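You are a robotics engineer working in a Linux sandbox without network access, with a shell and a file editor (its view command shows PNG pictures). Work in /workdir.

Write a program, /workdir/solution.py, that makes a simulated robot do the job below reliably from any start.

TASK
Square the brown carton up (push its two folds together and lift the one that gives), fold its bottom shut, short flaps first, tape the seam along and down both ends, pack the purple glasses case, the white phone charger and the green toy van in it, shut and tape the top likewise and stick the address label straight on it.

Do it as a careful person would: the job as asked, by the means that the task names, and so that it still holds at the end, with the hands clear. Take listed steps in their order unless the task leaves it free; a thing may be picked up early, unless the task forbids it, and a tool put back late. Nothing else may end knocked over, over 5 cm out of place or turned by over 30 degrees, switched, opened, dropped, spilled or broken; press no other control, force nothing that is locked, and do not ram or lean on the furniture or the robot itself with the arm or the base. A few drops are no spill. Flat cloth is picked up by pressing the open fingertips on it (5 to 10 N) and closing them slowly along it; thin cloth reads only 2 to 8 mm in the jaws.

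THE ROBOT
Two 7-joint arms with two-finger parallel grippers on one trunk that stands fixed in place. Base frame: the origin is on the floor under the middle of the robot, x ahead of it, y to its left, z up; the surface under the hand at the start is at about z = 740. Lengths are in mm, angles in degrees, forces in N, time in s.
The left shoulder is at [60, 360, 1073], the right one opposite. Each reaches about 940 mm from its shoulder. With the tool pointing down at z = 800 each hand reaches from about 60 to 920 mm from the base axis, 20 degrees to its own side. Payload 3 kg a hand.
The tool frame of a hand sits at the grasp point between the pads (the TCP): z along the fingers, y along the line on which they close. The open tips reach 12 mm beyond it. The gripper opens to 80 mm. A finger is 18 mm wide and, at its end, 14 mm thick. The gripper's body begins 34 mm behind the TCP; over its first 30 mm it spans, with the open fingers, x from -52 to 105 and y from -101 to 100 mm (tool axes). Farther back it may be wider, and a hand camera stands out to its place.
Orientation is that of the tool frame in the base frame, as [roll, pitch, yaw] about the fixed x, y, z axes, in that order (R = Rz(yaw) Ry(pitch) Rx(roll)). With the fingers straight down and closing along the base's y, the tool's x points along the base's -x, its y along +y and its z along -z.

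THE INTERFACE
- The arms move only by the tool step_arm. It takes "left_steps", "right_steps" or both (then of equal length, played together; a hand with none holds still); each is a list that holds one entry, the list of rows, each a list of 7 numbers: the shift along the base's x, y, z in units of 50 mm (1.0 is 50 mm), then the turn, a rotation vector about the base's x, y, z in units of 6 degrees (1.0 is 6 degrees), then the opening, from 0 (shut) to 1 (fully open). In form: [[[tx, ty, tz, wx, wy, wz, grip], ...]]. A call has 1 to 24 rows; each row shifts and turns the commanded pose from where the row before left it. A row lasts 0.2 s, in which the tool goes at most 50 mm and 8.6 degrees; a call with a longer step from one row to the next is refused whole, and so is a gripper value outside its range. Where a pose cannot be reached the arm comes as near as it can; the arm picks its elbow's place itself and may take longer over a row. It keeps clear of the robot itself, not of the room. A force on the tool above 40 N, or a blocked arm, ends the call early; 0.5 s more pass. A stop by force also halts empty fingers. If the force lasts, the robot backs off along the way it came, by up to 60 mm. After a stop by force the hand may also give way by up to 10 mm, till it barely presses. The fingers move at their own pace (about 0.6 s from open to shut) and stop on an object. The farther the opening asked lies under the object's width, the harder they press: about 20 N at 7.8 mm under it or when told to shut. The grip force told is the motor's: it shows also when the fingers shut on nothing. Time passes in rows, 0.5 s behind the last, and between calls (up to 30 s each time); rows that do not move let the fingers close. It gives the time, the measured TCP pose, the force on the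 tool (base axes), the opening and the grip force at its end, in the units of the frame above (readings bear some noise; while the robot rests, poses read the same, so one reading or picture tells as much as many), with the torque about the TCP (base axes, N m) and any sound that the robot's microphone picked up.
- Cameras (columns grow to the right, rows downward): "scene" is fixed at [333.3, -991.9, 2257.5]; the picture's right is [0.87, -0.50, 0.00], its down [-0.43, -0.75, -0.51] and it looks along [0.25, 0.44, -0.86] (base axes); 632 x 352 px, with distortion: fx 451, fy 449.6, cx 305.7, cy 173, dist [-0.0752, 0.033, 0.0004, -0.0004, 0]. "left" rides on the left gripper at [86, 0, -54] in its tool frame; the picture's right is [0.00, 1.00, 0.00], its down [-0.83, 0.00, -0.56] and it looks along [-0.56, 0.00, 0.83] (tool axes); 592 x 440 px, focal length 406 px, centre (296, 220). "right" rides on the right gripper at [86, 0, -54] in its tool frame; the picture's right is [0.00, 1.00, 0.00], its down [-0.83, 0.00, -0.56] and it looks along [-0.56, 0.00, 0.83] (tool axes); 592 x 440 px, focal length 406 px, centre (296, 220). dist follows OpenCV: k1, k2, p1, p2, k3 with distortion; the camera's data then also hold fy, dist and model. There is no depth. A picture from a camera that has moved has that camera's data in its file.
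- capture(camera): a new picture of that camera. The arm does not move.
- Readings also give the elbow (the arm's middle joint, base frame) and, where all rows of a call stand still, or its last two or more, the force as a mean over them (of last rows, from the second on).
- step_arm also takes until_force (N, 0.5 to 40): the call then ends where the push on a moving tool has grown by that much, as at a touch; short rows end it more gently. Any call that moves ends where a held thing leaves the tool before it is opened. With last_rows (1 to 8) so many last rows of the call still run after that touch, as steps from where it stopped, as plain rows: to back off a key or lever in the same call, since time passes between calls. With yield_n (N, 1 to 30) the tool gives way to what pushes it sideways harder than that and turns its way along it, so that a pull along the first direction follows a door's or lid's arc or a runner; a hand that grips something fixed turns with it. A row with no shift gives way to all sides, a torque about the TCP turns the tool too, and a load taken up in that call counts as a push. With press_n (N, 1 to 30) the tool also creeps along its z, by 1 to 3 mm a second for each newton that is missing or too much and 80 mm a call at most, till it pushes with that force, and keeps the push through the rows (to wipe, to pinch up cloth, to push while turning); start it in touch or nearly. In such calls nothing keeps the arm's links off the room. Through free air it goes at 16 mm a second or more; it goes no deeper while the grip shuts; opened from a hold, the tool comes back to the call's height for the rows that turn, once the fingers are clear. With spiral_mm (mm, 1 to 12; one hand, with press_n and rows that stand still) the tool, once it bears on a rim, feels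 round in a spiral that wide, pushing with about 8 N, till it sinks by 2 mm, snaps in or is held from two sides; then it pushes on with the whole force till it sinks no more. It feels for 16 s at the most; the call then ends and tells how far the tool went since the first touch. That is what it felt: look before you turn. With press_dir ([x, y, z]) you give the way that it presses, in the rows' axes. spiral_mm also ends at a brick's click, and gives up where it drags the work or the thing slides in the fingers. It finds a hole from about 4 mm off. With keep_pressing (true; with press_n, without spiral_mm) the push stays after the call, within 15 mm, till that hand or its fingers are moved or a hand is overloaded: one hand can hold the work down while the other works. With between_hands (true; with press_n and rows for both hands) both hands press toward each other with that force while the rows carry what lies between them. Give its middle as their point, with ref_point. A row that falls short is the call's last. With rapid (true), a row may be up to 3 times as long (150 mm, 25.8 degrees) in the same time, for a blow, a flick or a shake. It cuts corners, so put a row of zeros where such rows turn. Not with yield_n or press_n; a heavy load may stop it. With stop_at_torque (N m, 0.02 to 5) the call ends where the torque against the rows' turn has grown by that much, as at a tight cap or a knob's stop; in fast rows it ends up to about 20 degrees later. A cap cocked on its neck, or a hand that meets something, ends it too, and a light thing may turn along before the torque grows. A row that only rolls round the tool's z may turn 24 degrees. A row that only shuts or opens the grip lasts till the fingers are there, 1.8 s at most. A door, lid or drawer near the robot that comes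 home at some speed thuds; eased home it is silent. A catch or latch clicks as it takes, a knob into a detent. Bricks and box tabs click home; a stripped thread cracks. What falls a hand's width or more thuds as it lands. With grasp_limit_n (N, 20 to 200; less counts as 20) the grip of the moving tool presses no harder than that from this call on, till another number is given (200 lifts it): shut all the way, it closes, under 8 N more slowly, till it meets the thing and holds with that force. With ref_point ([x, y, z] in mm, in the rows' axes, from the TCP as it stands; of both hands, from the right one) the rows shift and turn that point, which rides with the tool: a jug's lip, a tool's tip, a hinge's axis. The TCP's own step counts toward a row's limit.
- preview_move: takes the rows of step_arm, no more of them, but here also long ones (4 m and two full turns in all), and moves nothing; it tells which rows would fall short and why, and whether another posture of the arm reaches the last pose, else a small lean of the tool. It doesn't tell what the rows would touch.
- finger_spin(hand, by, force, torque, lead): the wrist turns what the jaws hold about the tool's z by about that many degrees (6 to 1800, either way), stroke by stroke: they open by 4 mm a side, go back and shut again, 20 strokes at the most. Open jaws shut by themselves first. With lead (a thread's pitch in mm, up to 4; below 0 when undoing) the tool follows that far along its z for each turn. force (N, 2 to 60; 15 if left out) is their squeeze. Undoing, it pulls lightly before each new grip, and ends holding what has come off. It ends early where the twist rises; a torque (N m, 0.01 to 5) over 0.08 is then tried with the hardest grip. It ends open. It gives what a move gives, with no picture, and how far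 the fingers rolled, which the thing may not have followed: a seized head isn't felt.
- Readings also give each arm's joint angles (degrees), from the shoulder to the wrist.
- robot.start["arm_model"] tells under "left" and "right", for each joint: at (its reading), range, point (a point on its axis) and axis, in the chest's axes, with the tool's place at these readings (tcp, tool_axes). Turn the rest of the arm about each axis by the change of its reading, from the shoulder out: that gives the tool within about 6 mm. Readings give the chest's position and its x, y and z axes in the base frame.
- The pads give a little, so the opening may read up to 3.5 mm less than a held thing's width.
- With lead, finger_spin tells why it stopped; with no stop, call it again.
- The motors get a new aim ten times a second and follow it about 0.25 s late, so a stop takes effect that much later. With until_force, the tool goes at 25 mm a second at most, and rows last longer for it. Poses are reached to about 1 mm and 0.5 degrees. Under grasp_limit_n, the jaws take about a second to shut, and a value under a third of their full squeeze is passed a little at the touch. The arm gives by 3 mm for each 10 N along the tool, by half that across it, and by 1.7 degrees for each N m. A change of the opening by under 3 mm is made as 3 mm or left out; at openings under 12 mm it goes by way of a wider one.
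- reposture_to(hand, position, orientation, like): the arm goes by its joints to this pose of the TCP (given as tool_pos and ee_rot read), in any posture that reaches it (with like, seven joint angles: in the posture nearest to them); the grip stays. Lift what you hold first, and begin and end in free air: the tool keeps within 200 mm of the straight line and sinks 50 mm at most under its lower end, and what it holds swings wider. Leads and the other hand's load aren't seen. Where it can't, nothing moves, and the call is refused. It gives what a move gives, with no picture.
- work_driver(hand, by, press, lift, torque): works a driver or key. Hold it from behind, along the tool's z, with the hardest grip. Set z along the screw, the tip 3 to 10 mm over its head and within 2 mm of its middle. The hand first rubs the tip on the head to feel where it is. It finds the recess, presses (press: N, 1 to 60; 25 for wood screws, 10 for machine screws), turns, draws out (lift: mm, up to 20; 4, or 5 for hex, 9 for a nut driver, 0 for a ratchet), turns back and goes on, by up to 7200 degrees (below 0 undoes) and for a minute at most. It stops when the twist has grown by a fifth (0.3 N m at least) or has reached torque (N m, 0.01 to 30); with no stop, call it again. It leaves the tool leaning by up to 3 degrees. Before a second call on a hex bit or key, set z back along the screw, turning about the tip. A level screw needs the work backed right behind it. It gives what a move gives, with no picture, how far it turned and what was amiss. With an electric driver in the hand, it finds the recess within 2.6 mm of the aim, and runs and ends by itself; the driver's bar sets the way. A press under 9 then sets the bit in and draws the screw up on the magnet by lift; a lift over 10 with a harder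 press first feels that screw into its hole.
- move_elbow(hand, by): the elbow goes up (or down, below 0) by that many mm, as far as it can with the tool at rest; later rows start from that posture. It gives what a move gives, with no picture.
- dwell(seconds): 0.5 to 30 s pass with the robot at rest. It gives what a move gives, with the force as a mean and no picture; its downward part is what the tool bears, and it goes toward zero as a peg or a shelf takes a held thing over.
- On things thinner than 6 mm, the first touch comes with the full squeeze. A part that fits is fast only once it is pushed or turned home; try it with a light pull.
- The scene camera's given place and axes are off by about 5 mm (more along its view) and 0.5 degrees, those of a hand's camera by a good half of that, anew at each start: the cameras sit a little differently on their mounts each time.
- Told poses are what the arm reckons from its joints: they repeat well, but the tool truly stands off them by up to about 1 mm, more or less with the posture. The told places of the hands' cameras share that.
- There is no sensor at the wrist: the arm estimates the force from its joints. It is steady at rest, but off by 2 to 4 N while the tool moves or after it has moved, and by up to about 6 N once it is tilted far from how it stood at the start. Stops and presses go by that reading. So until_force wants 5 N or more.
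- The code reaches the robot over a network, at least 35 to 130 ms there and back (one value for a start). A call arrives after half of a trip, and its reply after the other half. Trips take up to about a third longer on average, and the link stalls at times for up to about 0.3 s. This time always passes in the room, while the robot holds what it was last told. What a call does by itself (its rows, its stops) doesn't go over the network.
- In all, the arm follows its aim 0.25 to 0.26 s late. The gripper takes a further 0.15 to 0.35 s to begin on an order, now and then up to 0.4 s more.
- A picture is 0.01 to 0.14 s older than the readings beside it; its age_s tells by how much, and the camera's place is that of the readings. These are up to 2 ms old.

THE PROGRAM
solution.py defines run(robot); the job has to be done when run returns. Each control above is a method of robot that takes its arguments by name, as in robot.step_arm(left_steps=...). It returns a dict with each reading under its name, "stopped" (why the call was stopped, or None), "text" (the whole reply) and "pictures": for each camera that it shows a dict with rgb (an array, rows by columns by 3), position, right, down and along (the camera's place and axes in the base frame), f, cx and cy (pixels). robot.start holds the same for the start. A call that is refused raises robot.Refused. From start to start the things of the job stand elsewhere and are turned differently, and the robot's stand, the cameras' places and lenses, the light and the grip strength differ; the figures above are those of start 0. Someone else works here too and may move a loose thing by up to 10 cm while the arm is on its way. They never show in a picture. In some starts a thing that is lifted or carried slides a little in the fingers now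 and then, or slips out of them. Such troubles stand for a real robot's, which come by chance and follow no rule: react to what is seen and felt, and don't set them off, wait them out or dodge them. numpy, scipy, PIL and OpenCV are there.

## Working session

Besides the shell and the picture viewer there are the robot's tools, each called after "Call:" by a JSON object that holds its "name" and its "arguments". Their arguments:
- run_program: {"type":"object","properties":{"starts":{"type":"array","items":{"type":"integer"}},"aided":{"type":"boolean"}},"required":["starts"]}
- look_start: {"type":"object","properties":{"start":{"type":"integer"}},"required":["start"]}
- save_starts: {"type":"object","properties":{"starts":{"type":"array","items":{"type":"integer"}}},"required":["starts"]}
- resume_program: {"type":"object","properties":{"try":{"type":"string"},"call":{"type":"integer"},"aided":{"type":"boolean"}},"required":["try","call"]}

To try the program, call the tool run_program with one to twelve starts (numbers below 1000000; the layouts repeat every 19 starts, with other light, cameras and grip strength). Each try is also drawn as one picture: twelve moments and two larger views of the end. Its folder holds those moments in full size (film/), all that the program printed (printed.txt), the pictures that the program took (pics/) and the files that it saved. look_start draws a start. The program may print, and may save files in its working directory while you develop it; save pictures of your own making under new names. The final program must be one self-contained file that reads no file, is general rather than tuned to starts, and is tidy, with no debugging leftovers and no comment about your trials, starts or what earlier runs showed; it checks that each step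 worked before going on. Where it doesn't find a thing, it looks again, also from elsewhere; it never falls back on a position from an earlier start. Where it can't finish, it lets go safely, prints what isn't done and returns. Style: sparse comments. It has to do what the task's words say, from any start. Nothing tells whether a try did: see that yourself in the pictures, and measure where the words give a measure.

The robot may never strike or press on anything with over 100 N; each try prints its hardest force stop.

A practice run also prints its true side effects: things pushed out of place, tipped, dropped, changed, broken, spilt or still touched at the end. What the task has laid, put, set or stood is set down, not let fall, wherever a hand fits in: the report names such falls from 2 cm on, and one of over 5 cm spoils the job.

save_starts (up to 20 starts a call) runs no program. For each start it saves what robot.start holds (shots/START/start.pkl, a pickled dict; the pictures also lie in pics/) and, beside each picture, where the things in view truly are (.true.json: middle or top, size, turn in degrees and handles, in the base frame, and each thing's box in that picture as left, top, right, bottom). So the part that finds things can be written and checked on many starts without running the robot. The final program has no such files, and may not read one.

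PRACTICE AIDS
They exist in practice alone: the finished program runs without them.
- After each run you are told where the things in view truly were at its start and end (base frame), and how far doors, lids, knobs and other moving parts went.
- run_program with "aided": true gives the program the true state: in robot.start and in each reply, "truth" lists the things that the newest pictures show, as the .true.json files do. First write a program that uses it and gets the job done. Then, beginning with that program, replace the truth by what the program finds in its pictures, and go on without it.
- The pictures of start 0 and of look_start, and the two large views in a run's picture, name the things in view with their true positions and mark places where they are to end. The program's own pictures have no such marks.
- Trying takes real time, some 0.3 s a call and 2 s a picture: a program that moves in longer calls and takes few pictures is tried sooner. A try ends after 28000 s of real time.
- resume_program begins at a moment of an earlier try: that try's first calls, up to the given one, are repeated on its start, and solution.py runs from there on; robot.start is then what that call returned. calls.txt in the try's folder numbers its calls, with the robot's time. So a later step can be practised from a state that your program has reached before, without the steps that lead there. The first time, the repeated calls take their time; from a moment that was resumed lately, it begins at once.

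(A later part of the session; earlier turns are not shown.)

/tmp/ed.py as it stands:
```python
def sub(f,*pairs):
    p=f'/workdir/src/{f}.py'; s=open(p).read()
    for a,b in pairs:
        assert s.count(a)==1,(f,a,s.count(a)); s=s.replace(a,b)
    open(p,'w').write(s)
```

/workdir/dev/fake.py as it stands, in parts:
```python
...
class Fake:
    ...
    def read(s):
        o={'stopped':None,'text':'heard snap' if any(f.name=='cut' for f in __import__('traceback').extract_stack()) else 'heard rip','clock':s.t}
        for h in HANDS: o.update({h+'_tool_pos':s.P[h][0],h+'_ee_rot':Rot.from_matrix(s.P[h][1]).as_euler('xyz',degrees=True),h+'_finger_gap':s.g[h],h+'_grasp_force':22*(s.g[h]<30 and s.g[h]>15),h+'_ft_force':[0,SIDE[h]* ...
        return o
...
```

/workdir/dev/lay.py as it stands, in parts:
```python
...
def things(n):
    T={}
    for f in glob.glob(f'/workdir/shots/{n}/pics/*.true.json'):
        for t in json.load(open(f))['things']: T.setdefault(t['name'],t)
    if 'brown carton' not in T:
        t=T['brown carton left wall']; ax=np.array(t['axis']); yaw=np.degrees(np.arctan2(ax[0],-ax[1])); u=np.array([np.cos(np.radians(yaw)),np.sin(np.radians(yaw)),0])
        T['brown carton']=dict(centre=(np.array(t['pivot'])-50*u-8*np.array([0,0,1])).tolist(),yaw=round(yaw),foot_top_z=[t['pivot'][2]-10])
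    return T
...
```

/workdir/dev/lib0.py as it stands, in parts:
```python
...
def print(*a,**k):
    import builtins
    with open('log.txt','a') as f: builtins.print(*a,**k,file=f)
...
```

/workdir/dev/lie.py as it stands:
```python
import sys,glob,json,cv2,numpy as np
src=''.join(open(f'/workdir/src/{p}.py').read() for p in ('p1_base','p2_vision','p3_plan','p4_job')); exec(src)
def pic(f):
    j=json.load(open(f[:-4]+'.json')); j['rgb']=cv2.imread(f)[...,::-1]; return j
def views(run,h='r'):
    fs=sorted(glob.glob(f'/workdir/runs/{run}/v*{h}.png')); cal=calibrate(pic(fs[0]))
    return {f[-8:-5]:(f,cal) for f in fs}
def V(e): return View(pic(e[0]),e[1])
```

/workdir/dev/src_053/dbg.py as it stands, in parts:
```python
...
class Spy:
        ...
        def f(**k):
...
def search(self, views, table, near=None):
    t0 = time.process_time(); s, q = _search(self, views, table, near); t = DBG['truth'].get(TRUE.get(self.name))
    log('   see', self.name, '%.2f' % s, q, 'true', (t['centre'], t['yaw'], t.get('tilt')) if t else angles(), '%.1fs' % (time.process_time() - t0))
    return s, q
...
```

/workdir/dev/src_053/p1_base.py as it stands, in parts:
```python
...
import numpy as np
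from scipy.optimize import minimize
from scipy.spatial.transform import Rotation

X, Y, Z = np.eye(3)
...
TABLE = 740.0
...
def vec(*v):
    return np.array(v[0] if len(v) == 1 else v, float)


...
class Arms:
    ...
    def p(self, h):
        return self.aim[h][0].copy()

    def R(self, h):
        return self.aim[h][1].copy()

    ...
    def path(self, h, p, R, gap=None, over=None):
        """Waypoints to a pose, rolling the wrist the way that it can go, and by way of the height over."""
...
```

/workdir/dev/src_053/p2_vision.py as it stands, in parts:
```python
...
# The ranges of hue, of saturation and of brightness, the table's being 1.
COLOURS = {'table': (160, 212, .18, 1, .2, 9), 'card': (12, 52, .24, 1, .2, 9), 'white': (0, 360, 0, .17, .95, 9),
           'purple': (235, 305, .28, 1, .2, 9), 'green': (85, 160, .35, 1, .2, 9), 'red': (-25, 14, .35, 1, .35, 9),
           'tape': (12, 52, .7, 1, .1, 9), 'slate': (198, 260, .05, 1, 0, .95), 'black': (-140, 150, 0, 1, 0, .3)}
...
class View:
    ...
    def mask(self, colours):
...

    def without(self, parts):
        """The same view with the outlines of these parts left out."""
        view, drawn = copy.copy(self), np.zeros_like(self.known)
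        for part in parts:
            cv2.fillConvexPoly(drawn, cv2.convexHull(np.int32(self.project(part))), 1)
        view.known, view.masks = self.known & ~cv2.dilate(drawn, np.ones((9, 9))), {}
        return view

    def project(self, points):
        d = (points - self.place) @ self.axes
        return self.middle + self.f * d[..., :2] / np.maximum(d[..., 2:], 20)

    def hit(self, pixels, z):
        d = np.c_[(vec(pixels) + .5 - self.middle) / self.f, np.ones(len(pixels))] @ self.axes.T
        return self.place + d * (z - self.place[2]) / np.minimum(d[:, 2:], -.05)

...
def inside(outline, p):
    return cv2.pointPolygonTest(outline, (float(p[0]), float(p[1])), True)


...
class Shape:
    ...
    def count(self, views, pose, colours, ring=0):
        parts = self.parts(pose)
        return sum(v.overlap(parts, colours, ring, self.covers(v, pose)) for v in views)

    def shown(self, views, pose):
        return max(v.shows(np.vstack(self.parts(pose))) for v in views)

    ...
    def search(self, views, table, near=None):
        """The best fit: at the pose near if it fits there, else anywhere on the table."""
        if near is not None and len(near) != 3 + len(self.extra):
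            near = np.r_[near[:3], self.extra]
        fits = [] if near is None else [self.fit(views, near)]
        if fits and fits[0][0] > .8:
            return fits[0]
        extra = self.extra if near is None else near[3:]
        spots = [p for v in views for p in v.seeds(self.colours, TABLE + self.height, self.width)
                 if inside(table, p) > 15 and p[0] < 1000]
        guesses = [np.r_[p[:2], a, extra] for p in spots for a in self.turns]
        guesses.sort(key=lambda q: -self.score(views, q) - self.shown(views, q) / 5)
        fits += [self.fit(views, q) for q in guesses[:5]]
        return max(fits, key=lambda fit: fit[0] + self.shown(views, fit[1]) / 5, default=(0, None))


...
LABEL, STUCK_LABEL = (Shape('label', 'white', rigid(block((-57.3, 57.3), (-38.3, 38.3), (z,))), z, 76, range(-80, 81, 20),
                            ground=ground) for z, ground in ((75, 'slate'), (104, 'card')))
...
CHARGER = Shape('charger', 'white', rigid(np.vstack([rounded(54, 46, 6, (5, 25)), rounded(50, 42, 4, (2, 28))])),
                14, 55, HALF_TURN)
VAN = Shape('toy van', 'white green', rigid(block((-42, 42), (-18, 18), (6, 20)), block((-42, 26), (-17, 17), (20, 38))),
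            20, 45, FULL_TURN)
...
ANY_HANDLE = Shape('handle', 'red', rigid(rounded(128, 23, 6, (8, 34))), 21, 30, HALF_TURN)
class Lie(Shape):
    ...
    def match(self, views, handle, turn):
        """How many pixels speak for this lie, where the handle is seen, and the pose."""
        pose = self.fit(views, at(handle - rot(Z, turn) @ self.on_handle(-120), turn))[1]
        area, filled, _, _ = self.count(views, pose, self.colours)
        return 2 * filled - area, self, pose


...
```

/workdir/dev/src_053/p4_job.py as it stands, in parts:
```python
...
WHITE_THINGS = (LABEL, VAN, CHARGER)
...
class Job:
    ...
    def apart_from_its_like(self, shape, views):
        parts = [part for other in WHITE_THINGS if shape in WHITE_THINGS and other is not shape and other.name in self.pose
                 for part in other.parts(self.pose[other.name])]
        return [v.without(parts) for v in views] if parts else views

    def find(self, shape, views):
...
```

```bash
cd /workdir; for s in 164 167 168 173 175; do echo "#$s"; sed -n '/== pack_case/,$p' runs/053_start$s/log.txt | grep "^== p\|^== f\|look_in \|DROP\|FAILED\|left the\|see [gt]\|see ch\|push_aside:.*stopped" | grep -v "^[0-9]* t.*look_" | head -34 | cut -c1-135; done
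```

```text
#164
== pack_case
   see glasses case 0.97 [799.6 253.2 269.7] true ([800.0, 255.0, 758.0], 89.0, 0) 0.0s
DROPPED left gap 0.0
FAILED the held thing left the tool (own drop)
   look_in True [ 615.4 -195.6   65.8] x-34 true [625.0, -202.0, 807.0]
191 t394 push_aside:813 L 664,-194,796 F-2,1,1 g0.0/28 q41,66,-2,59,28,43,112 |btf-44 ftf-44 @646,-190,742 bf-2 stopped in row 4 (left 
   look_in True [ 637.4 -187.2   84.2] x-13 true [638.0, -193.0, 764.0]
201 t412 push_aside:813 L 666,-194,796 F-1,2,1 g0.0/27 q40,67,-0,58,26,43,112 |btf-44 ftf-44 @649,-189,742 bf-2 stopped in row 4 (left 
   look_in True [ 638.7 -188.3   85.1] x-13 true [639.0, -192.0, 764.0]
== pack_charger
   see charger 0.96 [680.  104.5 179.9] true ([672.0, 104.0, 754.0], 90.0, 0) 0.0s
DROPPED left gap 0.0
FAILED the held thing left the tool (own drop)
   look_in True [ 713.7 -206.3   77.4] x62 true [715.0, -220.0, 770.0]
237 t472 push_aside:813 L 629,-190,798 F-0,2,1 g0.0/26 q38,63,4,63,27,49,113 |btf-44 ftf-44 @649,-189,742 bf-2 stopped in row 4 (left h
   look_in True [ 718.4 -208.1   87.6] x67 true [718.0, -220.0, 770.0]
== pack_van
   see toy van 0.96 [653.2 221.7 211.7] true ([654.0, 221.0, 759.0], -148.0, 0) 0.0s
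DROPPED left gap 0.0
FAILED the held thing left the tool (own drop)
   look_in False [653.2 221.7 211.7] x-6 true [658.0, -193.0, 800.0]
   see toy van 0.00 [919.8 313.8 185.1] true ([658.0, -193.0, 800.0], -93.0, 4) 0.0s
   see toy van 0.45 [ 679.  -205.2   89.1] true ([658.0, -193.0, 800.0], -93.0, 4) 0.3s
   see toy van 0.75 [ 673.  -204.3   84.8] true ([658.0, -193.0, 800.0], -93.0, 4) 0.1s
   see toy van 0.24 [ 654.1 -190.5   85.1] true ([658.0, -193.0, 800.0], -93.0, 4) 0.1s
   see toy van 0.45 [ 678.7 -207.1   89.3] true ([658.0, -193.0, 800.0], -93.0, 4) 0.3s
   see toy van 0.78 [ 672.6 -204.1   85.6] true ([658.0, -193.0, 800.0], -93.0, 4) 0.1s
   see toy van 0.33 [ 654.7 -190.3   85.8] true ([658.0, -193.0, 800.0], -93.0, 4) 0.1s
   see toy van 0.47 [ 679.2 -204.9   89.2] true ([658.0, -193.0, 800.0], -93.0, 4) 0.2s
   see toy van 0.80 [ 672.6 -204.1   85.6] true ([658.0, -193.0, 800.0], -93.0, 4) 0.0s
   see toy van 0.33 [ 654.8 -167.2   81.9] true ([658.0, -193.0, 800.0], -93.0, 4) 0.1s
   see toy van 0.50 [ 678.6 -206.7   89.6] true ([658.0, -193.0, 800.0], -93.0, 4) 0.2s
   see toy van 0.40 [ 653.  -189.3   84.9] true ([658.0, -193.0, 800.0], -93.0, 4) 0.1s
   see toy van 0.51 [ 678.2 -206.5   89.9] true ([658.0, -193.0, 800.0], -93.0, 4) 0.2s
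#167
== pack_case
   see glasses case 0.96 [797.1 223.  134.9] true ([798.0, 221.0, 758.0], -45.0, 0) 0.0s
176 t398 push_aside:813 L 668,-163,793 F-3,-2,1 g0.0/15 q34,62,6,67,20,39,112 |btf-45 ftf-44 @652,-158,742 bf0 stopped in row 4 (left h
   look_in True [ 625.6 -155.3   91.6] x-27 true [626.0, -157.0, 764.0]
186 t418 push_aside:813 L 668,-166,794 F-2,-1,2 g0.0/16 q37,62,3,66,24,39,111 |btf-45 ftf-44 @652,-158,742 bf0 stopped in row 4 (left h
   look_in True [ 626.2 -149.9   92.2] x-26 true [626.0, -157.0, 764.0]
== pack_charger
   see charger 0.96 [603.7 235.9 224.9] true ([597.0, 228.0, 754.0], 135.0, 0) 0.0s
DROPPED left gap 0.0
FAILED the held thing left the tool (own drop)
   look_in True [ 742.5 -159.8  103.6] x90 true [743.0, -171.0, 761.0]
222 t482 push_aside:813 L 630,-166,798 F-1,0,4 g0.0/16 q35,59,5,70,26,46,113 |btf-45 ftf-44 @652,-158,742 bf0 stopped in row 4 (left ha
   look_in True [ 742.6 -158.6  105.2] x90 true [743.0, -171.0, 761.0]
== pack_van
   see toy van 0.95 [697.7 146.1 131.5] true ([696.0, 146.0, 759.0], 132.0, 0) 0.0s
DROPPED left gap 0.0
FAILED the held thing left the tool (own drop)
   look_in False [697.7 146.1 131.5] x48 true None
   see toy van 0.88 [685.6 144.2 197.8] true ([685.0, 145.0, 759.0], -164.0, 180) 0.0s
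   see toy van 0.86 [686.5 145.5 195.8] true ([685.0, 145.0, 759.0], -164.0, 180) 0.0s
   look_in True [ 652.  -160.6   89.8] x-1 true [651.0, -167.0, 799.0]
== fold_top_short_flaps
== fold_top_long_flaps
#168
== pack_case
   see glasses case 0.95 [798.3 270.  134.6] true ([800.0, 269.0, 758.0], -45.0, 0) 0.0s
DROPPED left gap 0.0
FAILED the held thing left the tool (own drop)
   look_in False [798.3 270.  134.6] x145 true None
   see glasses case 0.00 [502.3 422.  175.4] true |btf-42 ftf-44 @649,-140,843 tf-2 0.0s
   see glasses case 0.91 [713.   51.4  74.3] true ([702.0, 50.0, 778.0], 83.0, 165) 0.1s
   see glasses case 0.44 [700.   56.1  84.8] true ([702.0, 50.0, 778.0], 83.0, 165) 0.1s
   see glasses case 0.91 [713.   50.3  74.3] true ([702.0, 50.0, 778.0], 83.0, 165) 0.0s
   see glasses case 0.38 [700.5  56.9  84.3] true ([702.0, 50.0, 778.0], 83.0, 165) 0.1s
   see glasses case 0.90 [712.9  51.8  74.1] true ([702.0, 50.0, 778.0], 83.0, 165) 0.0s
   see glasses case 0.42 [700.2  55.4  84.6] true ([702.0, 50.0, 778.0], 83.0, 165) 0.1s
   see glasses case 0.91 [713.1  51.8  74.3] true ([702.0, 50.0, 778.0], 83.0, 165) 0.0s
   see glasses case 0.38 [700.5  55.8  84.4] true ([702.0, 50.0, 778.0], 83.0, 165) 0.1s
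   see glasses case 0.91 [713.   50.5  74.5] true ([702.0, 50.0, 778.0], 83.0, 165) 0.0s
FAILED the glasses case could not be located
   look_in False [713.   50.5  74.5] x62 true None
   see glasses case 0.42 [700.7  58.1  84.7] true ([702.0, 50.0, 778.0], 83.0, 165) 0.1s
   see glasses case 0.90 [713.   50.5  75. ] true ([702.0, 50.0, 778.0], 83.0, 165) 0.0s
   see glasses case 0.39 [700.7  57.1  84.2] true ([702.0, 50.0, 778.0], 83.0, 165) 0.1s
   see glasses case 0.91 [712.7  49.8  74.5] true ([702.0, 50.0, 778.0], 83.0, 165) 0.0s
   see glasses case 0.44 [700.4  58.5  84.7] true ([702.0, 50.0, 778.0], 83.0, 165) 0.1s
   see glasses case 0.91 [712.8  51.4  74.2] true ([702.0, 50.0, 778.0], 83.0, 165) 0.0s
   see glasses case 0.42 [700.4  56.8  84.7] true ([702.0, 50.0, 778.0], 83.0, 165) 0.2s
   see glasses case 0.91 [713.1  51.3  74.6] true ([702.0, 50.0, 778.0], 83.0, 165) 0.0s
   see glasses case 0.43 [700.2  57.1  84.9] true ([702.0, 50.0, 778.0], 83.0, 165) 0.1s
   see glasses case 0.92 [712.7  50.1  74.1] true ([702.0, 50.0, 778.0], 83.0, 165) 0.0s
FAILED the glasses case could not be located
   look_in False [712.7  50.1  74.1] x62 true None
   see glasses case 0.47 [700.2  57.7  84.8] true ([702.0, 50.0, 778.0], 83.0, 165) 0.1s
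   see glasses case 0.91 [713.3  51.2  74.3] true ([702.0, 50.0, 778.0], 83.0, 165) 0.0s
   see glasses case 0.45 [700.3  55.8  84.6] true ([702.0, 50.0, 778.0], 83.0, 165) 0.1s
   see glasses case 0.91 [713.6  51.1  75.1] true ([702.0, 50.0, 778.0], 83.0, 165) 0.0s
   see glasses case 0.45 [700.2  56.2  85. ] true ([702.0, 50.0, 778.0], 83.0, 165) 0.1s
#173
== pack_case
   see glasses case 0.96 [853.7 289.6 175.8] true ([855.0, 289.0, 758.0], -4.0, 0) 0.0s
DROPPED left gap 0.0
FAILED the held thing left the tool (own drop)
   look_in False [853.7 289.6 175.8] x203 true [754.0, 141.0, 758.0]
   see glasses case 0.00 [785.9  69.8 124.7] true ([754.0, 141.0, 758.0], 124.0, 180) 0.1s
   see glasses case 0.89 [757.2 141.2 124.7] true ([754.0, 141.0, 758.0], 124.0, 180) 0.2s
   see glasses case 0.95 [752.8 143.8 123.6] true ([754.0, 141.0, 758.0], 124.0, 180) 0.0s
   see glasses case 0.96 [752.6 144.  123.8] true ([754.0, 141.0, 758.0], 124.0, 180) 0.0s
   see glasses case 0.96 [784.  214.9 267.8] true ([784.0, 211.0, 758.0], 88.0, 180) 0.0s
   look_in True [ 558.4 -122.7   93.5] x-91 true [557.0, -133.0, 765.0]
== pack_charger
   see charger 0.95 [694.1 322.2 179.6] true ([701.0, 321.0, 754.0], -90.0, 0) 0.0s
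DROPPED left gap 0.0
FAILED the held thing left the tool (own drop)
   look_in True [ 697.5 -169.3    5.7] x48 true [699.0, -181.0, 761.0]
   look_in True [ 694.6 -170.3  101.3] x45 true [695.0, -182.0, 761.0]
   look_in True [ 695.2 -169.9   12.5] x45 true [697.0, -182.0, 761.0]
== pack_van
   see toy van 0.96 [659.6 231.1 352.2] true ([659.0, 230.0, 759.0], -8.0, 0) 0.0s
DROPPED left gap 0.0
FAILED the held thing left the tool (own drop)
   look_in True [ 648.3 -125.1   89.8] x-1 true [648.0, -132.0, 763.0]
   look_in True [ 648.2 -127.4   90.8] x-1 true [648.0, -132.0, 763.0]
== fold_top_short_flaps
== fold_top_long_flaps
#175
== pack_case
   see glasses case 0.92 [650.  304.  180.1] true ([650.0, 304.0, 758.0], 0.0, 0) 0.0s
DROPPED left gap 0.0
FAILED the held thing left the tool (own drop)
   look_in True [ 640.1 -134.7   89.4] x1 true [640.0, -139.0, 762.0]
191 t398 push_aside:813 L 618,-144,796 F-0,0,1 g0.0/28 q32,55,9,79,25,42,111 |btf-44 ftf-46 @640,-133,742 bf-1 stopped in row 4 (left h
   look_in True [ 650.  -136.    90.4] x10 true [649.0, -139.0, 762.0]
201 t416 push_aside:813 L 618,-144,796 F-1,0,0 g0.0/28 q32,55,9,80,26,41,110 |btf-44 ftf-46 @640,-133,742 bf-1 stopped in row 3 (left h
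   look_in True [ 654.2 -137.3   90.2] x11 true [653.0, -139.0, 762.0]
== pack_charger
   see charger 0.94 [655.2 120.5 -12.4] true ([663.0, 119.0, 754.0], -102.0, 0) 0.0s
   see charger 0.86 [654.8 120.1 -11. ] true ([663.0, 119.0, 754.0], -102.0, 0) 0.0s
   see charger 0.94 [798.4 290.7  91.5] true ([799.0, 297.0, 754.0], 1.0, 0) 0.0s
DROPPED left gap 0.0
FAILED the held thing left the tool (own drop)
   look_in False [798.4 290.7  91.5] x157 true None
   see charger 0.25 [744.  403.2  88. ] true |btf-45 ftf-46 @644,-134,843 tf-1 0.0s
   see charger 0.96 [607.7 133.9 132. ] true ([614.0, 129.0, 754.0], -137.0, 0) 0.1s
   see charger 0.95 [608.1 135.4 133.3] true ([614.0, 129.0, 754.0], -137.0, 0) 0.0s
   see charger 0.96 [608.6 134.9 132.8] true ([614.0, 129.0, 754.0], -137.0, 0) 0.0s
   see charger 0.94 [616.6 301.9 188.9] true ([624.0, 303.0, 754.0], -81.0, 0) 0.0s
DROPPED left gap 0.0
FAILED the held thing left the tool (own drop)
   look_in False [616.6 301.9 188.9] x-25 true None
   see charger 0.82 [582.1 297.6 206.7] true ([591.0, 302.0, 754.0], -63.0, 0) 0.0s
   see charger 0.94 [583.2 298.1 206.5] true ([591.0, 302.0, 754.0], -63.0, 0) 0.0s
DROPPED left gap 0.0
FAILED the held thing left the tool (own drop)
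   look_in False [583.2 298.1 206.5] x-61 true None
   see charger 0.93 [571.7 184.7  79.5] true ([574.0, 192.0, 754.0], -11.0, 0) 0.1s
   see charger 0.95 [572.3 184.2  79.3] true ([574.0, 192.0, 754.0], -11.0, 0) 0.0s
   see charger 0.93 [572.4 184.1  79.1] true ([574.0, 192.0, 754.0], -11.0, 0) 0.0s
   see charger 0.94 [620.6 304.  179.6] true ([628.0, 304.0, 754.0], -91.0, 0) 0.0s
DROPPED left gap 0.0
```

```bash
cd /workdir; dev/lg 053_start167 pack_case | cut -c1-150 | sed -n 12,40p; grep -n "def push_aside" -A8 dev/src_052/p4_job.py; for s in runs/051_start*; do sed -n '/== pack_case/,/== pack_van/p' $s/log.txt | grep "push_aside\|look_in T" | sed -e 's/ q-\?[0-9].*//' | cut -c1-90| awk '{printf "%s %s %s | ", $5,$6,$7} END{print ""}'; done
```

```text
169 t376 set_in:798 L 670,14,985 F-1,-2,0 g54.0/21 |btf-45 ftf-44 @652,-158,746 bl-89 
170 t380 set_in:798 L 651,-164,985 F0,-2,1 g54.0/20 |btf-45 ftf-44 @652,-158,742 bf0 
171 t389 set_in:802 L 628,-164,788 F-2,-1,2 g54.0/21 |btf-45 ftf-44 @652,-158,742 bf0 
172 t390 lower:192 L 628,-164,788 F-2,-1,2 g54.0/21 |btf-45 ftf-44 @652,-158,742 bf0 
173 t391 lower:193 L 628,-165,778 F-2,-1,3 g54.0/21 |btf-45 ftf-44 @652,-158,742 bf0 TOUCH
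174 t393 release:224 L 632,-156,798 F-3,0,2 g75.0/0 |btf-45 ftf-44 @652,-158,742 bf0 
175 t396 push_aside:812 L 667,-163,814 F-2,-1,1 g0.0/16 |btf-45 ftf-44 @652,-158,742 bf0 
176 t398 push_aside:813 L 668,-163,793 F-3,-2,1 g0.0/15 |btf-45 ftf-44 @652,-158,742 bf0 TOUCH
177 t398 push_aside:815 L 667,-164,798 F-2,-2,1 g0.0/16 |btf-45 ftf-44 @652,-158,742 bf0 
178 t403 push_aside:816 L 650,-163,811 F-1,1,1 g60.0/0 |btf-45 ftf-44 @652,-158,742 bf0 
179 t404 look_in:823 L 649,-164,836 F0,1,2 g80.0/0 |btf-45 ftf-44 @652,-158,742 bf0 
180 t408 look_in:825 L 650,56,1015 F-2,-1,2 g80.0/0 |btf-45 ftf-44 @652,-158,843 tf0 
181 t409 look_from:123 R 623,-436,1165 F-2,-3,0 g79.6/0 |btf-45 ftf-44 @652,-158,843 tf0 
   see carton 0.96 [ 652.8 -158.5    0.6  -46.9  -44.4   -0.7    0.2] true |btf-45 ftf-44 @652,-158,843 tf0 0.1s
183 t412 look_from:123 L 650,-166,1015 F-1,-2,2 g80.0/0 |btf-45 ftf-44 @652,-158,742 bf0 
   look_in True [ 625.6 -155.3   91.6] x-27 true [626.0, -157.0, 764.0]
185 t416 push_aside:812 L 666,-165,815 F-2,-1,2 g0.0/16 |btf-45 ftf-44 @652,-158,742 bf0 
186 t418 push_aside:813 L 668,-166,794 F-2,-1,2 g0.0/16 |btf-45 ftf-44 @652,-158,742 bf0 TOUCH
187 t418 push_aside:815 L 666,-165,798 F-1,-2,2 g0.0/16 |btf-45 ftf-44 @652,-158,742 bf0 
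188 t423 push_aside:816 L 650,-166,810 F-2,0,0 g59.5/0 |btf-45 ftf-44 @652,-158,742 bf0 
189 t424 look_in:823 L 649,-165,835 F-2,0,1 g79.4/0 |btf-45 ftf-44 @652,-158,742 bf0 
190 t427 look_in:825 L 649,54,1015 F-2,-3,2 g79.4/0 |btf-45 ftf-44 @652,-158,843 tf0 
191 t428 look_from:123 R 623,-438,1164 F-1,-2,0 g79.6/0 |btf-45 ftf-44 @652,-158,843 tf0 
   see carton 0.97 [ 652.7 -156.9    0.3  -52.4  -45.8   -1.8    0.6] true |btf-45 ftf-44 @652,-158,843 tf0 0.1s
193 t430 look_from:123 L 648,-164,1014 F-1,0,0 g79.4/0 |btf-45 ftf-44 @652,-158,742 bf0 
   look_in True [ 626.2 -149.9   92.2] x-26 true [626.0, -157.0, 764.0]
== done pack_case call 194 real 10:39:05 site [ 648.  -154.7    0. ] edge 536
704:    def push_aside(self, item, end):
705-        """Lowers the shut fingers beside an item in the carton and opens them, which pushes it toward that end."""
706-        a, z, x = self.arms, 39, -18.5 * end - 1.5
707-        a.move('left', self.within(0, 75), (*self.within(x, 75), 0, 5), step=20, turn=4)
708-        a.move('left', self.within(x, z), step=10, until_force=10)
709-        a.move('left', (None, None, 54, 5), (*self.within(5 * end - 1, z), 54), (None, None, 80, 4),
710-               (*self.within(0, z + 12), 60), step=6)
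711-
712-    def look_in(self, item):


666,-142,815 F-2,-0,0 g0.0/26 | 666,-142,795 F-2,0,0 g0.0/26 | 653,-141,794 F3,1,9 g59.2/0 | -131.1 94.5] x-93 | 630,-142,815 F0,-0,0 g0.0/24 | 630,-142,776 F-1,0,-0 g0.0/24 | 650,-142,788 F0,-0,-1 g60.0/0 | -138.8 92.7] x77 | 
670,-134,814 F-0,-1,-1 g0.0/16 | 670,-133,778 F1,0,3 g0.0/16 | 654,-134,788 F1,-1,-1 g59.8/0 | -120.1 92. ] | 635,-133,815 F0,-0,1 g0.0/13 | 634,-132,775 F-1,-1,-1 g0.0/13 | 655,-132,788 F0,0,1 g59.8/0 | -130.5 51.9] x79 | 
669,-209,814 F-0,1,1 g0.0/18 | 670,-209,794 F0,2,2 g0.0/19 | 654,-208,795 F3,4,11 g59.6/0 | -203.9 99.9] x-70 | 621,-209,814 F0,2,2 g0.0/19 | 620,-210,776 F1,2,1 g0.0/19 | 640,-209,788 F1,2,2 g59.4/0 | -206.1 174.8] x78 | 
672,-134,815 F-2,-2,-2 g0.0/21 | 672,-134,794 F-2,1,0 g0.0/21 | 656,-133,788 F-1,-1,-2 g59.9/0 | -118.2 92.9] x-57 | 674,-134,815 F-2,-2,-2 g0.0/18 | 675,-134,775 F-1,-3,-1 g0.0/18 | 658,-134,787 F-1,-1,-1 g59.9/0 | -113.4 96.1] x-100 | 642,-134,815 F-1,-1,-2 g0.0/20 | 641,-134,776 F-1,-2,-1 g0.0/20 | 662,-134,788 F-1,-1,-3 g59.9/0 | -130.2 91.1] x75 | 

669,-136,815 F-0,0,2 g0.0/30 | 670,-136,794 F1,1,2 g0.0/29 | 653,-136,788 F1,1,2 g60.0/0 | -128.3 98.5] x-91 | 636,-133,815 F3,1,1 g0.0/33 | 636,-134,776 F3,-1,3 g0.0/34 | 655,-133,788 F2,0,2 g59.6/0 | -131.3 90.2] x81 | 
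675,-161,814 F-2,1,1 g0.0/23 | 675,-161,795 F-1,0,2 g0.0/22 | 662,-162,797 F2,-2,14 g59.5/0 | -149.4 94. ] | 643,-160,814 F0,-0,1 g0.0/23 | 643,-160,776 F1,-1,1 g0.0/22 | 664,-160,787 F2,-0,1 g59.9/0 | -158.1 89. ] | 
668,-136,815 F-3,2,1 g0.0/18 | 669,-136,778 F-1,1,6 g0.0/17 | 653,-136,788 F1,0,0 g59.9/0 | -125.8 93.5] x-94 | 634,-134,815 F2,1,1 g0.0/18 | 635,-134,776 F1,1,4 g0.0/18 | 655,-134,788 F-1,1,-2 g60.0/0 | -129.1 91.2] x76 | 
667,-135,815 F-2,1,-2 g0.0/32 | 668,-135,795 F-0,-1,0 g0.0/32 | 651,-134,788 F-1,0,-1 g59.8/0 | -125.5 88.6] x-92 | 632,-136,815 F-2,0,-2 g0.0/30 | 632,-136,776 F-1,-0,-0 g0.0/29 | 652,-136,788 F0,0,-1 g59.8/0 | -133.8 91.6] x75 | 
676,-136,815 F-0,3,1 g0.0/27 | 676,-136,778 F-1,1,4 g0.0/28 | 660,-136,788 F-0,2,1 g60.4/0 | -119.7 89.7] x-87 | 640,-138,815 F-1,1,2 g0.0/26 | 641,-137,776 F0,1,2 g0.0/26 | 661,-137,788 F-1,1,2 g59.7/0 | -134.6 89. ] | 
```

```bash
cd /workdir; cat > /tmp/e1.py <<'E'
exec(open('/tmp/ed.py').read())
sub('p1_base',("from scipy.optimize import minimize\n","from scipy.optimize import minimize\nfrom scipy.spatial import ConvexHull\n"))
sub('p2_vision',('''    def without(self, parts):
        """The same view with the outlines of these parts left out."""
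        view, drawn = copy.copy(self), np.zeros_like(self.known)
        for part in parts:
            cv2.fillConvexPoly(drawn, cv2.convexHull(np.int32(self.project(part))), 1)
        view.known, view.masks = self.known & ~cv2.dilate(drawn, np.ones((9, 9))), {}
        return view
''','''    def changed(self, **values):
        view = copy.copy(self)
        vars(view).update(values, masks={})
        return view

    def without(self, parts):
        """The same view with the outlines of these parts left out."""
        drawn = np.zeros_like(self.known)
        for part in parts:
            cv2.fillConvexPoly(drawn, cv2.convexHull(np.int32(self.project(part))), 1)
        return self.changed(known=self.known & ~cv2.dilate(drawn, np.ones((9, 9))))

    def without_floor(self, table):
        """Leaves out what lies beyond the table and is a colder white than the things on it."""
        red, _, blue = cv2.blur(self.rgb, (5, 5)).transpose(2, 0, 1)
        rows, columns = np.nonzero(self.mask('white') & (blue > 1.005 * red))
        edges, known = ConvexHull(table[:, 0]).equations, self.known.copy()
        known[rows, columns] &= (self.hit(np.c_[columns, rows], TABLE)[:, :2] @ edges[:, :2].T + edges[:, 2]).max(1) < -15
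        return self.changed(known=known)
'''),("if inside(table, p) > 15 and p[0] < 1000]","if inside(table, p) > -15 and p[0] < 1000]"))
sub('p4_job',('''        parts = [part for other in WHITE_THINGS if shape in WHITE_THINGS and other is not shape and other.name in self.pose
                 for part in other.parts(self.pose[other.name])]
        return [v.without(parts) for v in views] if parts else views
''','''        if shape not in WHITE_THINGS:
            return views
        parts = [part for other in WHITE_THINGS if other is not shape and other.name in self.pose
                 for part in other.parts(self.pose[other.name])]
        return [v.without(parts).without_floor(self.table) for v in views]
'''))
E
python3 /tmp/e1.py
cat > dev/t_white.py <<'E'
"""old vs new white search on saved pictures"""
exec(open('/workdir/dev/lie.py').read())
import os
from multiprocessing import Pool
np.set_printoptions(precision=1,suppress=True)
N={'charger':(CHARGER,'white phone charger'),'van':(VAN,'green toy van'),'label':(LABEL,'address label')}
def one(r):
    out=[]
    try: L,R=views(r,'l'),views(r,'r')
    except Exception: return out
    first=[V(L[sorted(L)[0]]),V(R[sorted(R)[0]])]
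    table=cv2.convexHull(np.float32(np.vstack([v.table() for v in first])))
    T=pic(R[sorted(R)[0]][0])['truth']
    if not T: return out
    pose={}
    for n in ('label','van','charger'):
        sh,tn=N[n]; parts=[p for k,q in pose.items() for p in N[k][0].parts(q)]
        a=sh.search([v.without(parts) for v in first],table); b=sh.search([v.without(parts).without_floor(table) for v in first],table)
        if b[1] is not None: pose[n]=b[1]
        t=T.get(tn,{}).get('centre',[0,0])
        e=lambda f:'%.2f/%3.0f'%(f[0],np.hypot(*(f[1][:2]-t[:2])) if f[1] is not None else 999)
        out.append(f'{n} {e(a)} -> {e(b)}')
    return [r[-3:]]+out
runs=[os.path.basename(x) for x in sorted(glob.glob('/workdir/runs/05[123]_start*'))]
for o in Pool(4).map(one,runs):
    if o: print(' | '.join(o))
E
nproc; python3 dev/t_white.py
```

```text
2
115 | label 0.76/  5 -> 0.76/  5 | van 0.91/  3 -> 0.91/  3 | charger 0.88/  6 -> 0.88/  6
116 | label 0.97/  5 -> 0.97/  5 | van 0.90/  3 -> 0.90/  3 | charger 0.94/ 10 -> 0.94/ 10
118 | label 0.81/  3 -> 0.81/  3 | van 0.95/  4 -> 0.95/  4 | charger 0.96/  5 -> 0.96/  5
119 | label 0.81/  3 -> 0.81/  3 | van 0.93/  2 -> 0.93/  2 | charger 0.91/  6 -> 0.91/  6
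120 | label 0.88/  1 -> 0.88/  1 | van 0.94/  1 -> 0.94/  1 | charger 0.93/  8 -> 0.93/  8
123 | label 0.89/  5 -> 0.89/  5 | van 0.93/  3 -> 0.93/  3 | charger 0.89/  7 -> 0.89/  7
124 | label 0.89/  3 -> 0.89/  3 | van 0.88/  3 -> 0.88/  3 | charger 0.95/  7 -> 0.95/  7
125 | label 0.91/  4 -> 0.91/  4 | van 0.92/  2 -> 0.92/  2 | charger 0.94/ 10 -> 0.94/ 10
129 | label 0.76/  2 -> 0.76/  2 | van 0.93/  1 -> 0.93/  1 | charger 0.95/  8 -> 0.95/  8
130 | label 0.85/  3 -> 0.85/  3 | van 0.91/  4 -> 0.91/  4 | charger 0.92/  9 -> 0.92/  9
136 | label 0.98/  2 -> 0.98/  2 | van 0.92/  2 -> 0.92/  2 | charger 0.96/  9 -> 0.96/  9
147 | label 0.90/  2 -> 0.90/  2 | van 0.89/  3 -> 0.89/  3 | charger 0.94/  6 -> 0.94/  6
152 | label 0.89/  1 -> 0.89/  1 | van 0.85/  3 -> 0.85/  3 | charger 0.93/ 11 -> 0.93/ 11
153 | label 0.84/  4 -> 0.84/  4 | van 0.91/  2 -> 0.91/  2 | charger 0.93/ 12 -> 0.93/ 12
154 | label 0.71/  2 -> 0.71/  2 | van 0.93/  4 -> 0.93/  4 | charger 0.93/ 10 -> 0.93/ 10
155 | label 0.84/  3 -> 0.84/  3 | van 0.94/  5 -> 0.94/  5 | charger 0.97/  8 -> 0.97/  8
156 | label 0.85/  1 -> 0.85/  1 | van 0.94/  1 -> 0.94/  1 | charger 0.96/  8 -> 0.96/  8
157 | label 0.88/  4 -> 0.88/  4 | van 0.78/  1 -> 0.78/  1 | charger 0.94/  9 -> 0.94/  9
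158 | label 0.84/  2 -> 0.84/  2 | van 0.94/  2 -> 0.94/  2 | charger 0.94/ 12 -> 0.94/ 12
159 | label 0.88/  3 -> 0.88/  3 | van 0.95/  3 -> 0.95/  3 | charger 0.96/  7 -> 0.96/  7
160 | label 0.86/  1 -> 0.86/  1 | van 0.95/  1 -> 0.95/  1 | charger 0.95/  9 -> 0.95/  9
161 | label 0.86/  4 -> 0.86/  4 | van 0.91/  3 -> 0.91/  3 | charger 0.89/  7 -> 0.89/  7
162 | label 0.85/  1 -> 0.85/  1 | van 0.92/  2 -> 0.92/  2 | charger 0.96/  9 -> 0.96/  9
163 | label 0.91/  2 -> 0.91/  2 | van 0.93/  3 -> 0.93/  3 | charger 0.96/  9 -> 0.96/  9
164 | label 0.89/  3 -> 0.89/  3 | van 0.94/  2 -> 0.94/  2 | charger 0.93/  8 -> 0.93/  8
165 | label 0.73/  0 -> 0.73/  0 | van 0.93/  3 -> 0.93/  3 | charger 0.97/  6 -> 0.97/  6
166 | label 0.90/  3 -> 0.90/  3 | van 0.91/  2 -> 0.91/  2 | charger 0.96/  6 -> 0.96/  6
167 | label 0.82/  6 -> 0.82/  6 | van 0.93/  4 -> 0.93/  4 | charger 0.93/  8 -> 0.93/  8
168 | label 0.93/  2 -> 0.93/  2 | van 0.87/  2 -> 0.87/  2 | charger 0.86/  6 -> 0.86/  6
169 | label 0.90/  1 -> 0.90/  1 | van 0.87/  2 -> 0.87/  2 | charger 0.90/  7 -> 0.90/  7
170 | label 0.85/  3 -> 0.85/  3 | van 0.89/  1 -> 0.89/  1 | charger 0.20/145 -> 0.91/  6
171 | label 0.93/  4 -> 0.93/  4 | van 0.89/  2 -> 0.89/  2 | charger 0.93/  6 -> 0.93/  6
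172 | label 0.88/  3 -> 0.88/  3 | van 0.92/  2 -> 0.92/  2 | charger 0.90/  7 -> 0.90/  7
173 | label 0.90/  3 -> 0.90/  3 | van 0.87/  4 -> 0.87/  4 | charger 0.94/  7 -> 0.94/  7
174 | label 0.96/  5 -> 0.96/  5 | van 0.88/  4 -> 0.92/262 | charger 0.95/ 10 -> 0.95/ 10
175 | label 0.89/  3 -> 0.89/  3 | van 0.93/  1 -> 0.93/  1 | charger 0.96/ 10 -> 0.96/ 10
```

```bash
cd /workdir; cat > /tmp/t.py <<'E'
exec(open('/workdir/dev/lie.py').read())
r='053_start174'; L,R=views(r,'l'),views(r,'r')
first=[V(L[sorted(L)[0]]),V(R[sorted(R)[0]])]
table=cv2.convexHull(np.float32(np.vstack([v.table() for v in first])))
vs=[v.without_floor(table) for v in first]
s,q=VAN.search(vs,table); print(s,q,inside(table,q),VAN.shown(vs,q),VAN.count(vs,q,VAN.colours,4))
ims=[]
for v in vs:
    im=np.uint8(np.clip(v.rgb,0,1)*255)[...,::-1].copy(); im[v.known==0]//=2; im[v.mask('white green')>0]=(0,0,255)
    for p in VAN.parts(q): cv2.polylines(im,[cv2.convexHull(np.int32(v.project(p)))],True,(0,255,0))
    ims.append(im)
cv2.imwrite('/workdir/pics/m.png',np.hstack(ims))
E
python3 /tmp/t.py
```

```text
0.9211708645336965 [6.62205743e+02 3.97046400e+02 5.51636623e-01] 26.327490813682875 0.5625 [1469. 1465.  565.   43.]
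```

View /workdir/pics/m.png

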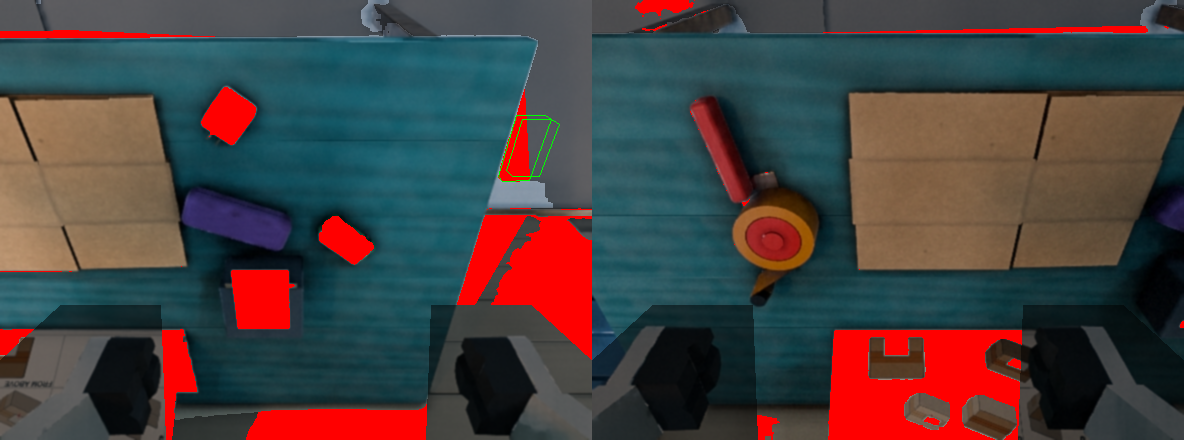

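```bash
cd /workdir; cat > /tmp/t.py <<'E'
exec(open('/workdir/dev/lie.py').read())
import os,re
from multiprocessing import Pool
N={'charger':(CHARGER,'white phone charger'),'van':(VAN,'green toy van'),'label':(LABEL,'address label')}
def one(r):
    out=[]
    L,R=views(r,'l'),views(r,'r')
    log=open(f'/workdir/runs/{r}/log.txt').read().split('\n'); last=None
    for l in log:
        m=re.match(r'(\d+) t\d+ look_from',l)
        if m: last=int(m[1])
        m=re.match(r'   see (charger|toy van|label) (\d\.\d\d) \[(.*?)\]',l); stuck=False
        if m and float(m[2])>.7:
            sh={'charger':CHARGER,'toy van':VAN,'label':LABEL}[m[1]]; q=vec([float(x) for x in m[3].split()])
            if m[1]=='label' and q[0]<720 and q[1]<-100: sh=STUCK_LABEL; stuck=True
            for k in ('%03d'%(last+1),'%03d'%(last+2)):
                for D in (L,R):
                    if k in D:
                        v=V(D[k]); d=np.zeros_like(v.known)
                        for p in sh.parts(q): cv2.fillConvexPoly(d,cv2.convexHull(np.int32(v.project(p))),1)
                        w=(d&v.mask('white'))>0
                        if w.sum()>300:
                            red,_,blue=cv2.blur(v.rgb,(5,5)).transpose(2,0,1); ratio=blue[w]/red[w]
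                            out.append((m[1]+('S' if stuck else ''),r[-3:],k,(ratio>1.01).mean(),np.median(ratio)))
    return out
runs=[os.path.basename(x) for x in sorted(glob.glob('/workdir/runs/05[13]_start*'))]
A=sum(Pool(2).map(one,runs),[])
for n in sorted({a[0] for a in A}):
    B=[a for a in A if a[0]==n]; print(n,len(B),'cool share pct',np.percentile([b[3] for b in B],[50,75,90,100]).round(2),'median ratio',np.percentile([b[4] for b in B],[0,50,90,100]).round(2), [(b[1],b[2],round(b[3],2)) for b in sorted(B,key=lambda b:-b[3])[:4]])
E
python3 /tmp/t.py
cat > /tmp/t2.py <<'E'
exec(open('/workdir/dev/lie.py').read())
import os
rows=[]
for run in sorted(glob.glob('/workdir/runs/05[0123]_start*')):
    r=os.path.basename(run)
    try: L,R=views(r,'l'),views(r,'r')
    except Exception: continue
    if '002' not in L: continue
    o=[]
    for c in ((160, 212, .18, 1, .2, 9),(160,205,.24,1,.2,9),(160,212,.18,1,.2,1.5)):
        COLOURS['table']=c; first=[V(L['002']),V(R['003'])]
        t=cv2.convexHull(np.float32(np.vstack([v.table() for v in first])))
        o.append('%3d L %3d %3d %3d R %4d'%(next(x for x in range(400,800) if inside(t,(x,-150))>0),*[next((y for y in range(700,0,-1) if inside(t,(x,y))>0),0) for x in (600,720,850)],next((y for y in range(-1200,0) if inside(t,(750,y))>0),0)))
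    rows.append((int(r.split('start')[1])%19,r[-3:],' | '.join(o)))
for x in sorted(set(rows)): print(*x)
E
python3 /tmp/t2.py
```

```text
charger 127 cool share pct [0.06 0.11 0.19 0.26] median ratio [0.86 0.93 0.96 0.97] [('164', '002', np.float64(0.26)), ('124', '002', np.float64(0.26)), ('165', '260', np.float64(0.25)), ('165', '273', np.float64(0.25))]
label 37 cool share pct [0.01 0.02 0.03 0.07] median ratio [0.87 0.94 0.95 0.97] [('169', '003', np.float64(0.07)), ('129', '003', np.float64(0.05)), ('168', '002', np.float64(0.04)), ('175', '002', np.float64(0.03))]
labelS 18 cool share pct [0. 0. 0. 0.] median ratio [0.88 0.93 0.94 0.96] [('118', '368', np.float64(0.0)), ('118', '369', np.float64(0.0)), ('119', '343', np.float64(0.0)), ('119', '344', np.float64(0.0))]
toy van 75 cool share pct [0.09 0.15 0.19 0.32] median ratio [0.89 0.95 0.96 0.98] [('169', '003', np.float64(0.32)), ('124', '002', np.float64(0.24)), ('169', '005', np.float64(0.22)), ('147', '002', np.float64(0.2))]
0 152 528 L 380 382 383 R -847 | 535 L 378 379 379 R -847 | 528 L 379 381 382 R -847
0 171 528 L 378 380 379 R -846 | 535 L 378 378 377 R -846 | 529 L 378 379 379 R -846
1 115 512 L 404 459 455 R -845 | 533 L 379 379 378 R -845 | 525 L 377 378 378 R -845
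1 153 531 L 381 382 382 R -845 | 535 L 380 381 382 R -845 | 531 L 380 381 382 R -845
1 172 529 L 380 382 381 R -846 | 534 L 379 379 378 R -846 | 529 L 378 379 378 R -846
2 116 532 L 377 378 378 R -844 | 532 L 377 377 377 R -844 | 532 L 377 378 378 R -844
2 154 531 L 379 382 382 R -848 | 538 L 378 379 380 R -848 | 532 L 376 379 379 R -848
2 173 526 L 381 385 386 R -849 | 536 L 379 381 382 R -849 | 526 L 380 382 383 R -849
3 136 530 L 378 379 379 R -847 | 534 L 378 378 378 R -847 | 530 L 378 379 379 R -847
3 155 534 L 381 383 384 R -848 | 534 L 380 382 383 R -848 | 534 L 381 383 384 R -848
3 174 512 L 401 446 445 R -843 | 532 L 381 382 382 R -843 | 527 L 380 382 382 R -843
4 118 533 L 379 381 381 R -848 | 536 L 379 380 380 R -848 | 533 L 379 380 381 R -848
4 156 534 L 379 380 380 R -844 | 535 L 379 379 379 R -844 | 534 L 379 380 380 R -844
4 175 532 L 378 379 378 R -848 | 535 L 377 377 377 R -848 | 532 L 377 378 377 R -848
5 119 537 L 379 380 380 R -843 | 538 L 378 378 378 R -843 | 537 L 379 380 380 R -843
5 157 535 L 376 376 375 R -850 | 536 L 375 375 374 R -850 | 535 L 376 376 375 R -850
6 120 536 L 280 281 281 R -850 | 537 L 279 280 280 R -850 | 536 L 279 280 281 R -850
6 158 533 L 282 283 284 R -844 | 535 L 281 282 282 R -844 | 535 L 280 282 283 R -844
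7 159 536 L 380 381 382 R -845 | 537 L 379 380 381 R -845 | 536 L 379 380 381 R -845
8 160 536 L 377 378 378 R -841 | 537 L 377 377 378 R -841 | 536 L 377 378 378 R -841
9 123 531 L 378 379 377 R -840 | 533 L 378 378 376 R -840 | 531 L 378 379 377 R -840
9 161 528 L 378 380 380 R -850 | 535 L 377 378 378 R -850 | 528 L 376 377 377 R -850
10 124 528 L 378 379 379 R -843 | 534 L 377 378 377 R -843 | 528 L 377 379 379 R -843
10 162 531 L 380 382 382 R -845 | 537 L 379 380 380 R -845 | 531 L 379 380 381 R -845
11 125 534 L 428 428 428 R -846 | 535 L 427 428 427 R -846 | 534 L 428 428 428 R -846
11 163 534 L 426 427 426 R -844 | 536 L 426 426 425 R -844 | 534 L 426 426 425 R -844
12 164 529 L 382 385 385 R -846 | 535 L 380 382 382 R -846 | 529 L 380 382 383 R -846
13 165 529 L 442 472 464 R -854 | 535 L 429 429 429 R -854 | 531 L 427 429 429 R -854
14 147 566 L 466 490 490 R -846 | 582 L 466 481 480 R -846 | 574 L 466 482 482 R -846
14 166 582 L 472 478 477 R -839 | 582 L 472 478 476 R -823 | 582 L 472 478 477 R -839
15 129 536 L 329 330 330 R -847 | 537 L 328 329 328 R -847 | 536 L 329 330 330 R -847
15 167 536 L 331 333 334 R -843 | 536 L 331 332 333 R -843 | 536 L 331 332 334 R -843
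16 130 532 L 378 380 381 R -847 | 537 L 378 379 380 R -847 | 532 L 377 379 380 R -847
16 168 526 L 382 386 386 R -845 | 535 L 381 383 384 R -845 | 526 L 380 382 383 R -845
17 169 537 L 279 280 280 R -849 | 538 L 278 279 279 R -849 | 537 L 278 280 280 R -849
18 170 582 L 330 334 336 R -840 | 582 L 329 332 333 R -840 | 582 L 328 331 332 R -840
```

```bash
cd /workdir; cat > /tmp/e1.py <<'E'
exec(open('/tmp/ed.py').read())
sub('p2_vision',("'table': (160, 212, .18, 1, .2, 9)","'table': (160, 205, .24, 1, .2, 9)"),
('''        """Leaves out what lies beyond the table and is a colder white than the things on it."""
        red, _, blue = cv2.blur(self.rgb, (5, 5)).transpose(2, 0, 1)
        rows, columns = np.nonzero(self.mask('white') & (blue > 1.005 * red))
        edges, known = ConvexHull(table[:, 0]).equations, self.known.copy()
        known[rows, columns] &= (self.hit(np.c_[columns, rows], TABLE)[:, :2] @ edges[:, :2].T + edges[:, 2]).max(1) < -15
        return self.changed(known=known)
''','''        """The same view with the floor blacked out. It lies beyond the table, and is a colder white than the things."""
        red, _, blue = cv2.blur(self.rgb, (5, 5)).transpose(2, 0, 1)
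        rows, columns = np.nonzero(self.mask('white') & (blue > 1.005 * red))
        edges, hsv = ConvexHull(table[:, 0]).equations, self.hsv.copy()
        hsv[2, rows, columns] *= (self.hit(np.c_[columns, rows], TABLE)[:, :2] @ edges[:, :2].T + edges[:, 2]).max(1) < -5
        return self.changed(hsv=hsv)
'''))
E
python3 /tmp/e1.py; python3 dev/t_white.py | awk '{d=0; n=split($0,P,"|"); for(i=2;i<=n;i++){split(P[i],Q,"->"); a=Q[1]; sub(/ *[a-z]+ /,"",a); b=Q[2]; gsub(/ /,"",a); gsub(/ /,"",b); if(a!=b)d=1} if(d)print}'
cat > /tmp/t.py <<'E'
exec(open('/workdir/dev/lie.py').read())
import re
np.set_printoptions(precision=1,suppress=True)
def table(L,R): return cv2.convexHull(np.float32(np.vstack([V(e).table() for e in (L['002'],R['003'])])))
r='053_start170'; L,R=views(r,'l'),views(r,'r'); t=table(L,R)
for k in ('024','035','046','048'): print(k,CHARGER.search([V(L[k]).without_floor(t)],t,vec(601,-61,124)))
r='053_start165'; L,R=views(r,'l'),views(r,'r'); t=table(L,R)
for k in sorted(L)[-8:]: print(k,CHARGER.search([V(L[k]).without_floor(t)],t,vec(572,104,0)),pic(L[k][0])['truth'].get('white phone charger',{}).get('centre'))
r='053_start169'; L,R=views(r,'l'),views(r,'r'); t=table(L,R)
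for k in sorted(R)[-5:]: print(k,ANY_HANDLE.search([V(R[k])],t),pic(R[k][0])['truth'].get('red tape gun',{}).get('centre'))
E
python3 /tmp/t.py; grep "see ch" runs/053_start165/log.txt | tail -6
```

```text
170 | label 0.85/  3 -> 0.85/  3 | van 0.89/  1 -> 0.89/  1 | charger 0.20/145 -> 0.87/  6
024 (np.float64(0.88879334735313), array([596.8, -61.2, 123.4]))
035 (np.float64(0.8968574315832533), array([596.9, -61.3, 123.9]))
046 (np.float64(0.8992337474196619), array([597.4, -61.5, 123.5]))
048 (np.float64(0.9162222804902082), array([596. , -60.4, 123.5]))
412 (np.float64(0.6573741158285589), array([569.3, 107.6,  -1.5])) [572.0, 104.0, 763.0]
416 (np.float64(0.6103520071527324), array([561.5, 107.3,  -2.2])) [572.0, 104.0, 763.0]
419 (np.float64(0.6504141119880763), array([568.9, 108.1,  -1.1])) [572.0, 104.0, 763.0]
422 (np.float64(0.5800026621099839), array([567.4, 107.9,  -3. ])) [572.0, 104.0, 763.0]
424 (np.float64(0.6425321516202724), array([570.3, 107.4,  -2. ])) [572.0, 104.0, 763.0]
428 (np.float64(0.6124725593886495), array([561.5, 107.6,  -5.1])) [572.0, 104.0, 763.0]
431 (np.float64(0.6480562238824871), array([569.7, 107.9,  -1.2])) [572.0, 104.0, 763.0]
434 (np.float64(0.658636567834681), array([569.2, 107.8,  -1.3])) [572.0, 104.0, 763.0]
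271 (0, None) [567.0, -535.0, 769.0]
279 (np.float64(0.8166752282708799), array([ 484. , -525.3,  164.9])) [567.0, -535.0, 769.0]
281 (0, None) [567.0, -535.0, 769.0]
284 (0, None) [567.0, -535.0, 769.0]
287 (0, None) [567.0, -535.0, 769.0]
   see charger 0.42 [556.3 105.4 185.4] true ([572.0, 104.0, 763.0], -26.0, 90) 0.1s
   see charger 0.64 [569.1 107.9   1.1] true ([572.0, 104.0, 763.0], -26.0, 90) 0.1s
   see charger 0.00 [493.3 229.6 -20.1] true ([572.0, 104.0, 763.0], -26.0, 90) 0.2s
   see charger 0.63 [569.1 107.5  -2. ] true ([572.0, 104.0, 763.0], -26.0, 90) 0.2s
   see charger 0.42 [555.7 105.4   6.7] true ([572.0, 104.0, 763.0], -26.0, 90) 0.1s
   see charger 0.64 [569.5 108.5   1.7] true ([572.0, 104.0, 763.0], -26.0, 90) 0.2s
```

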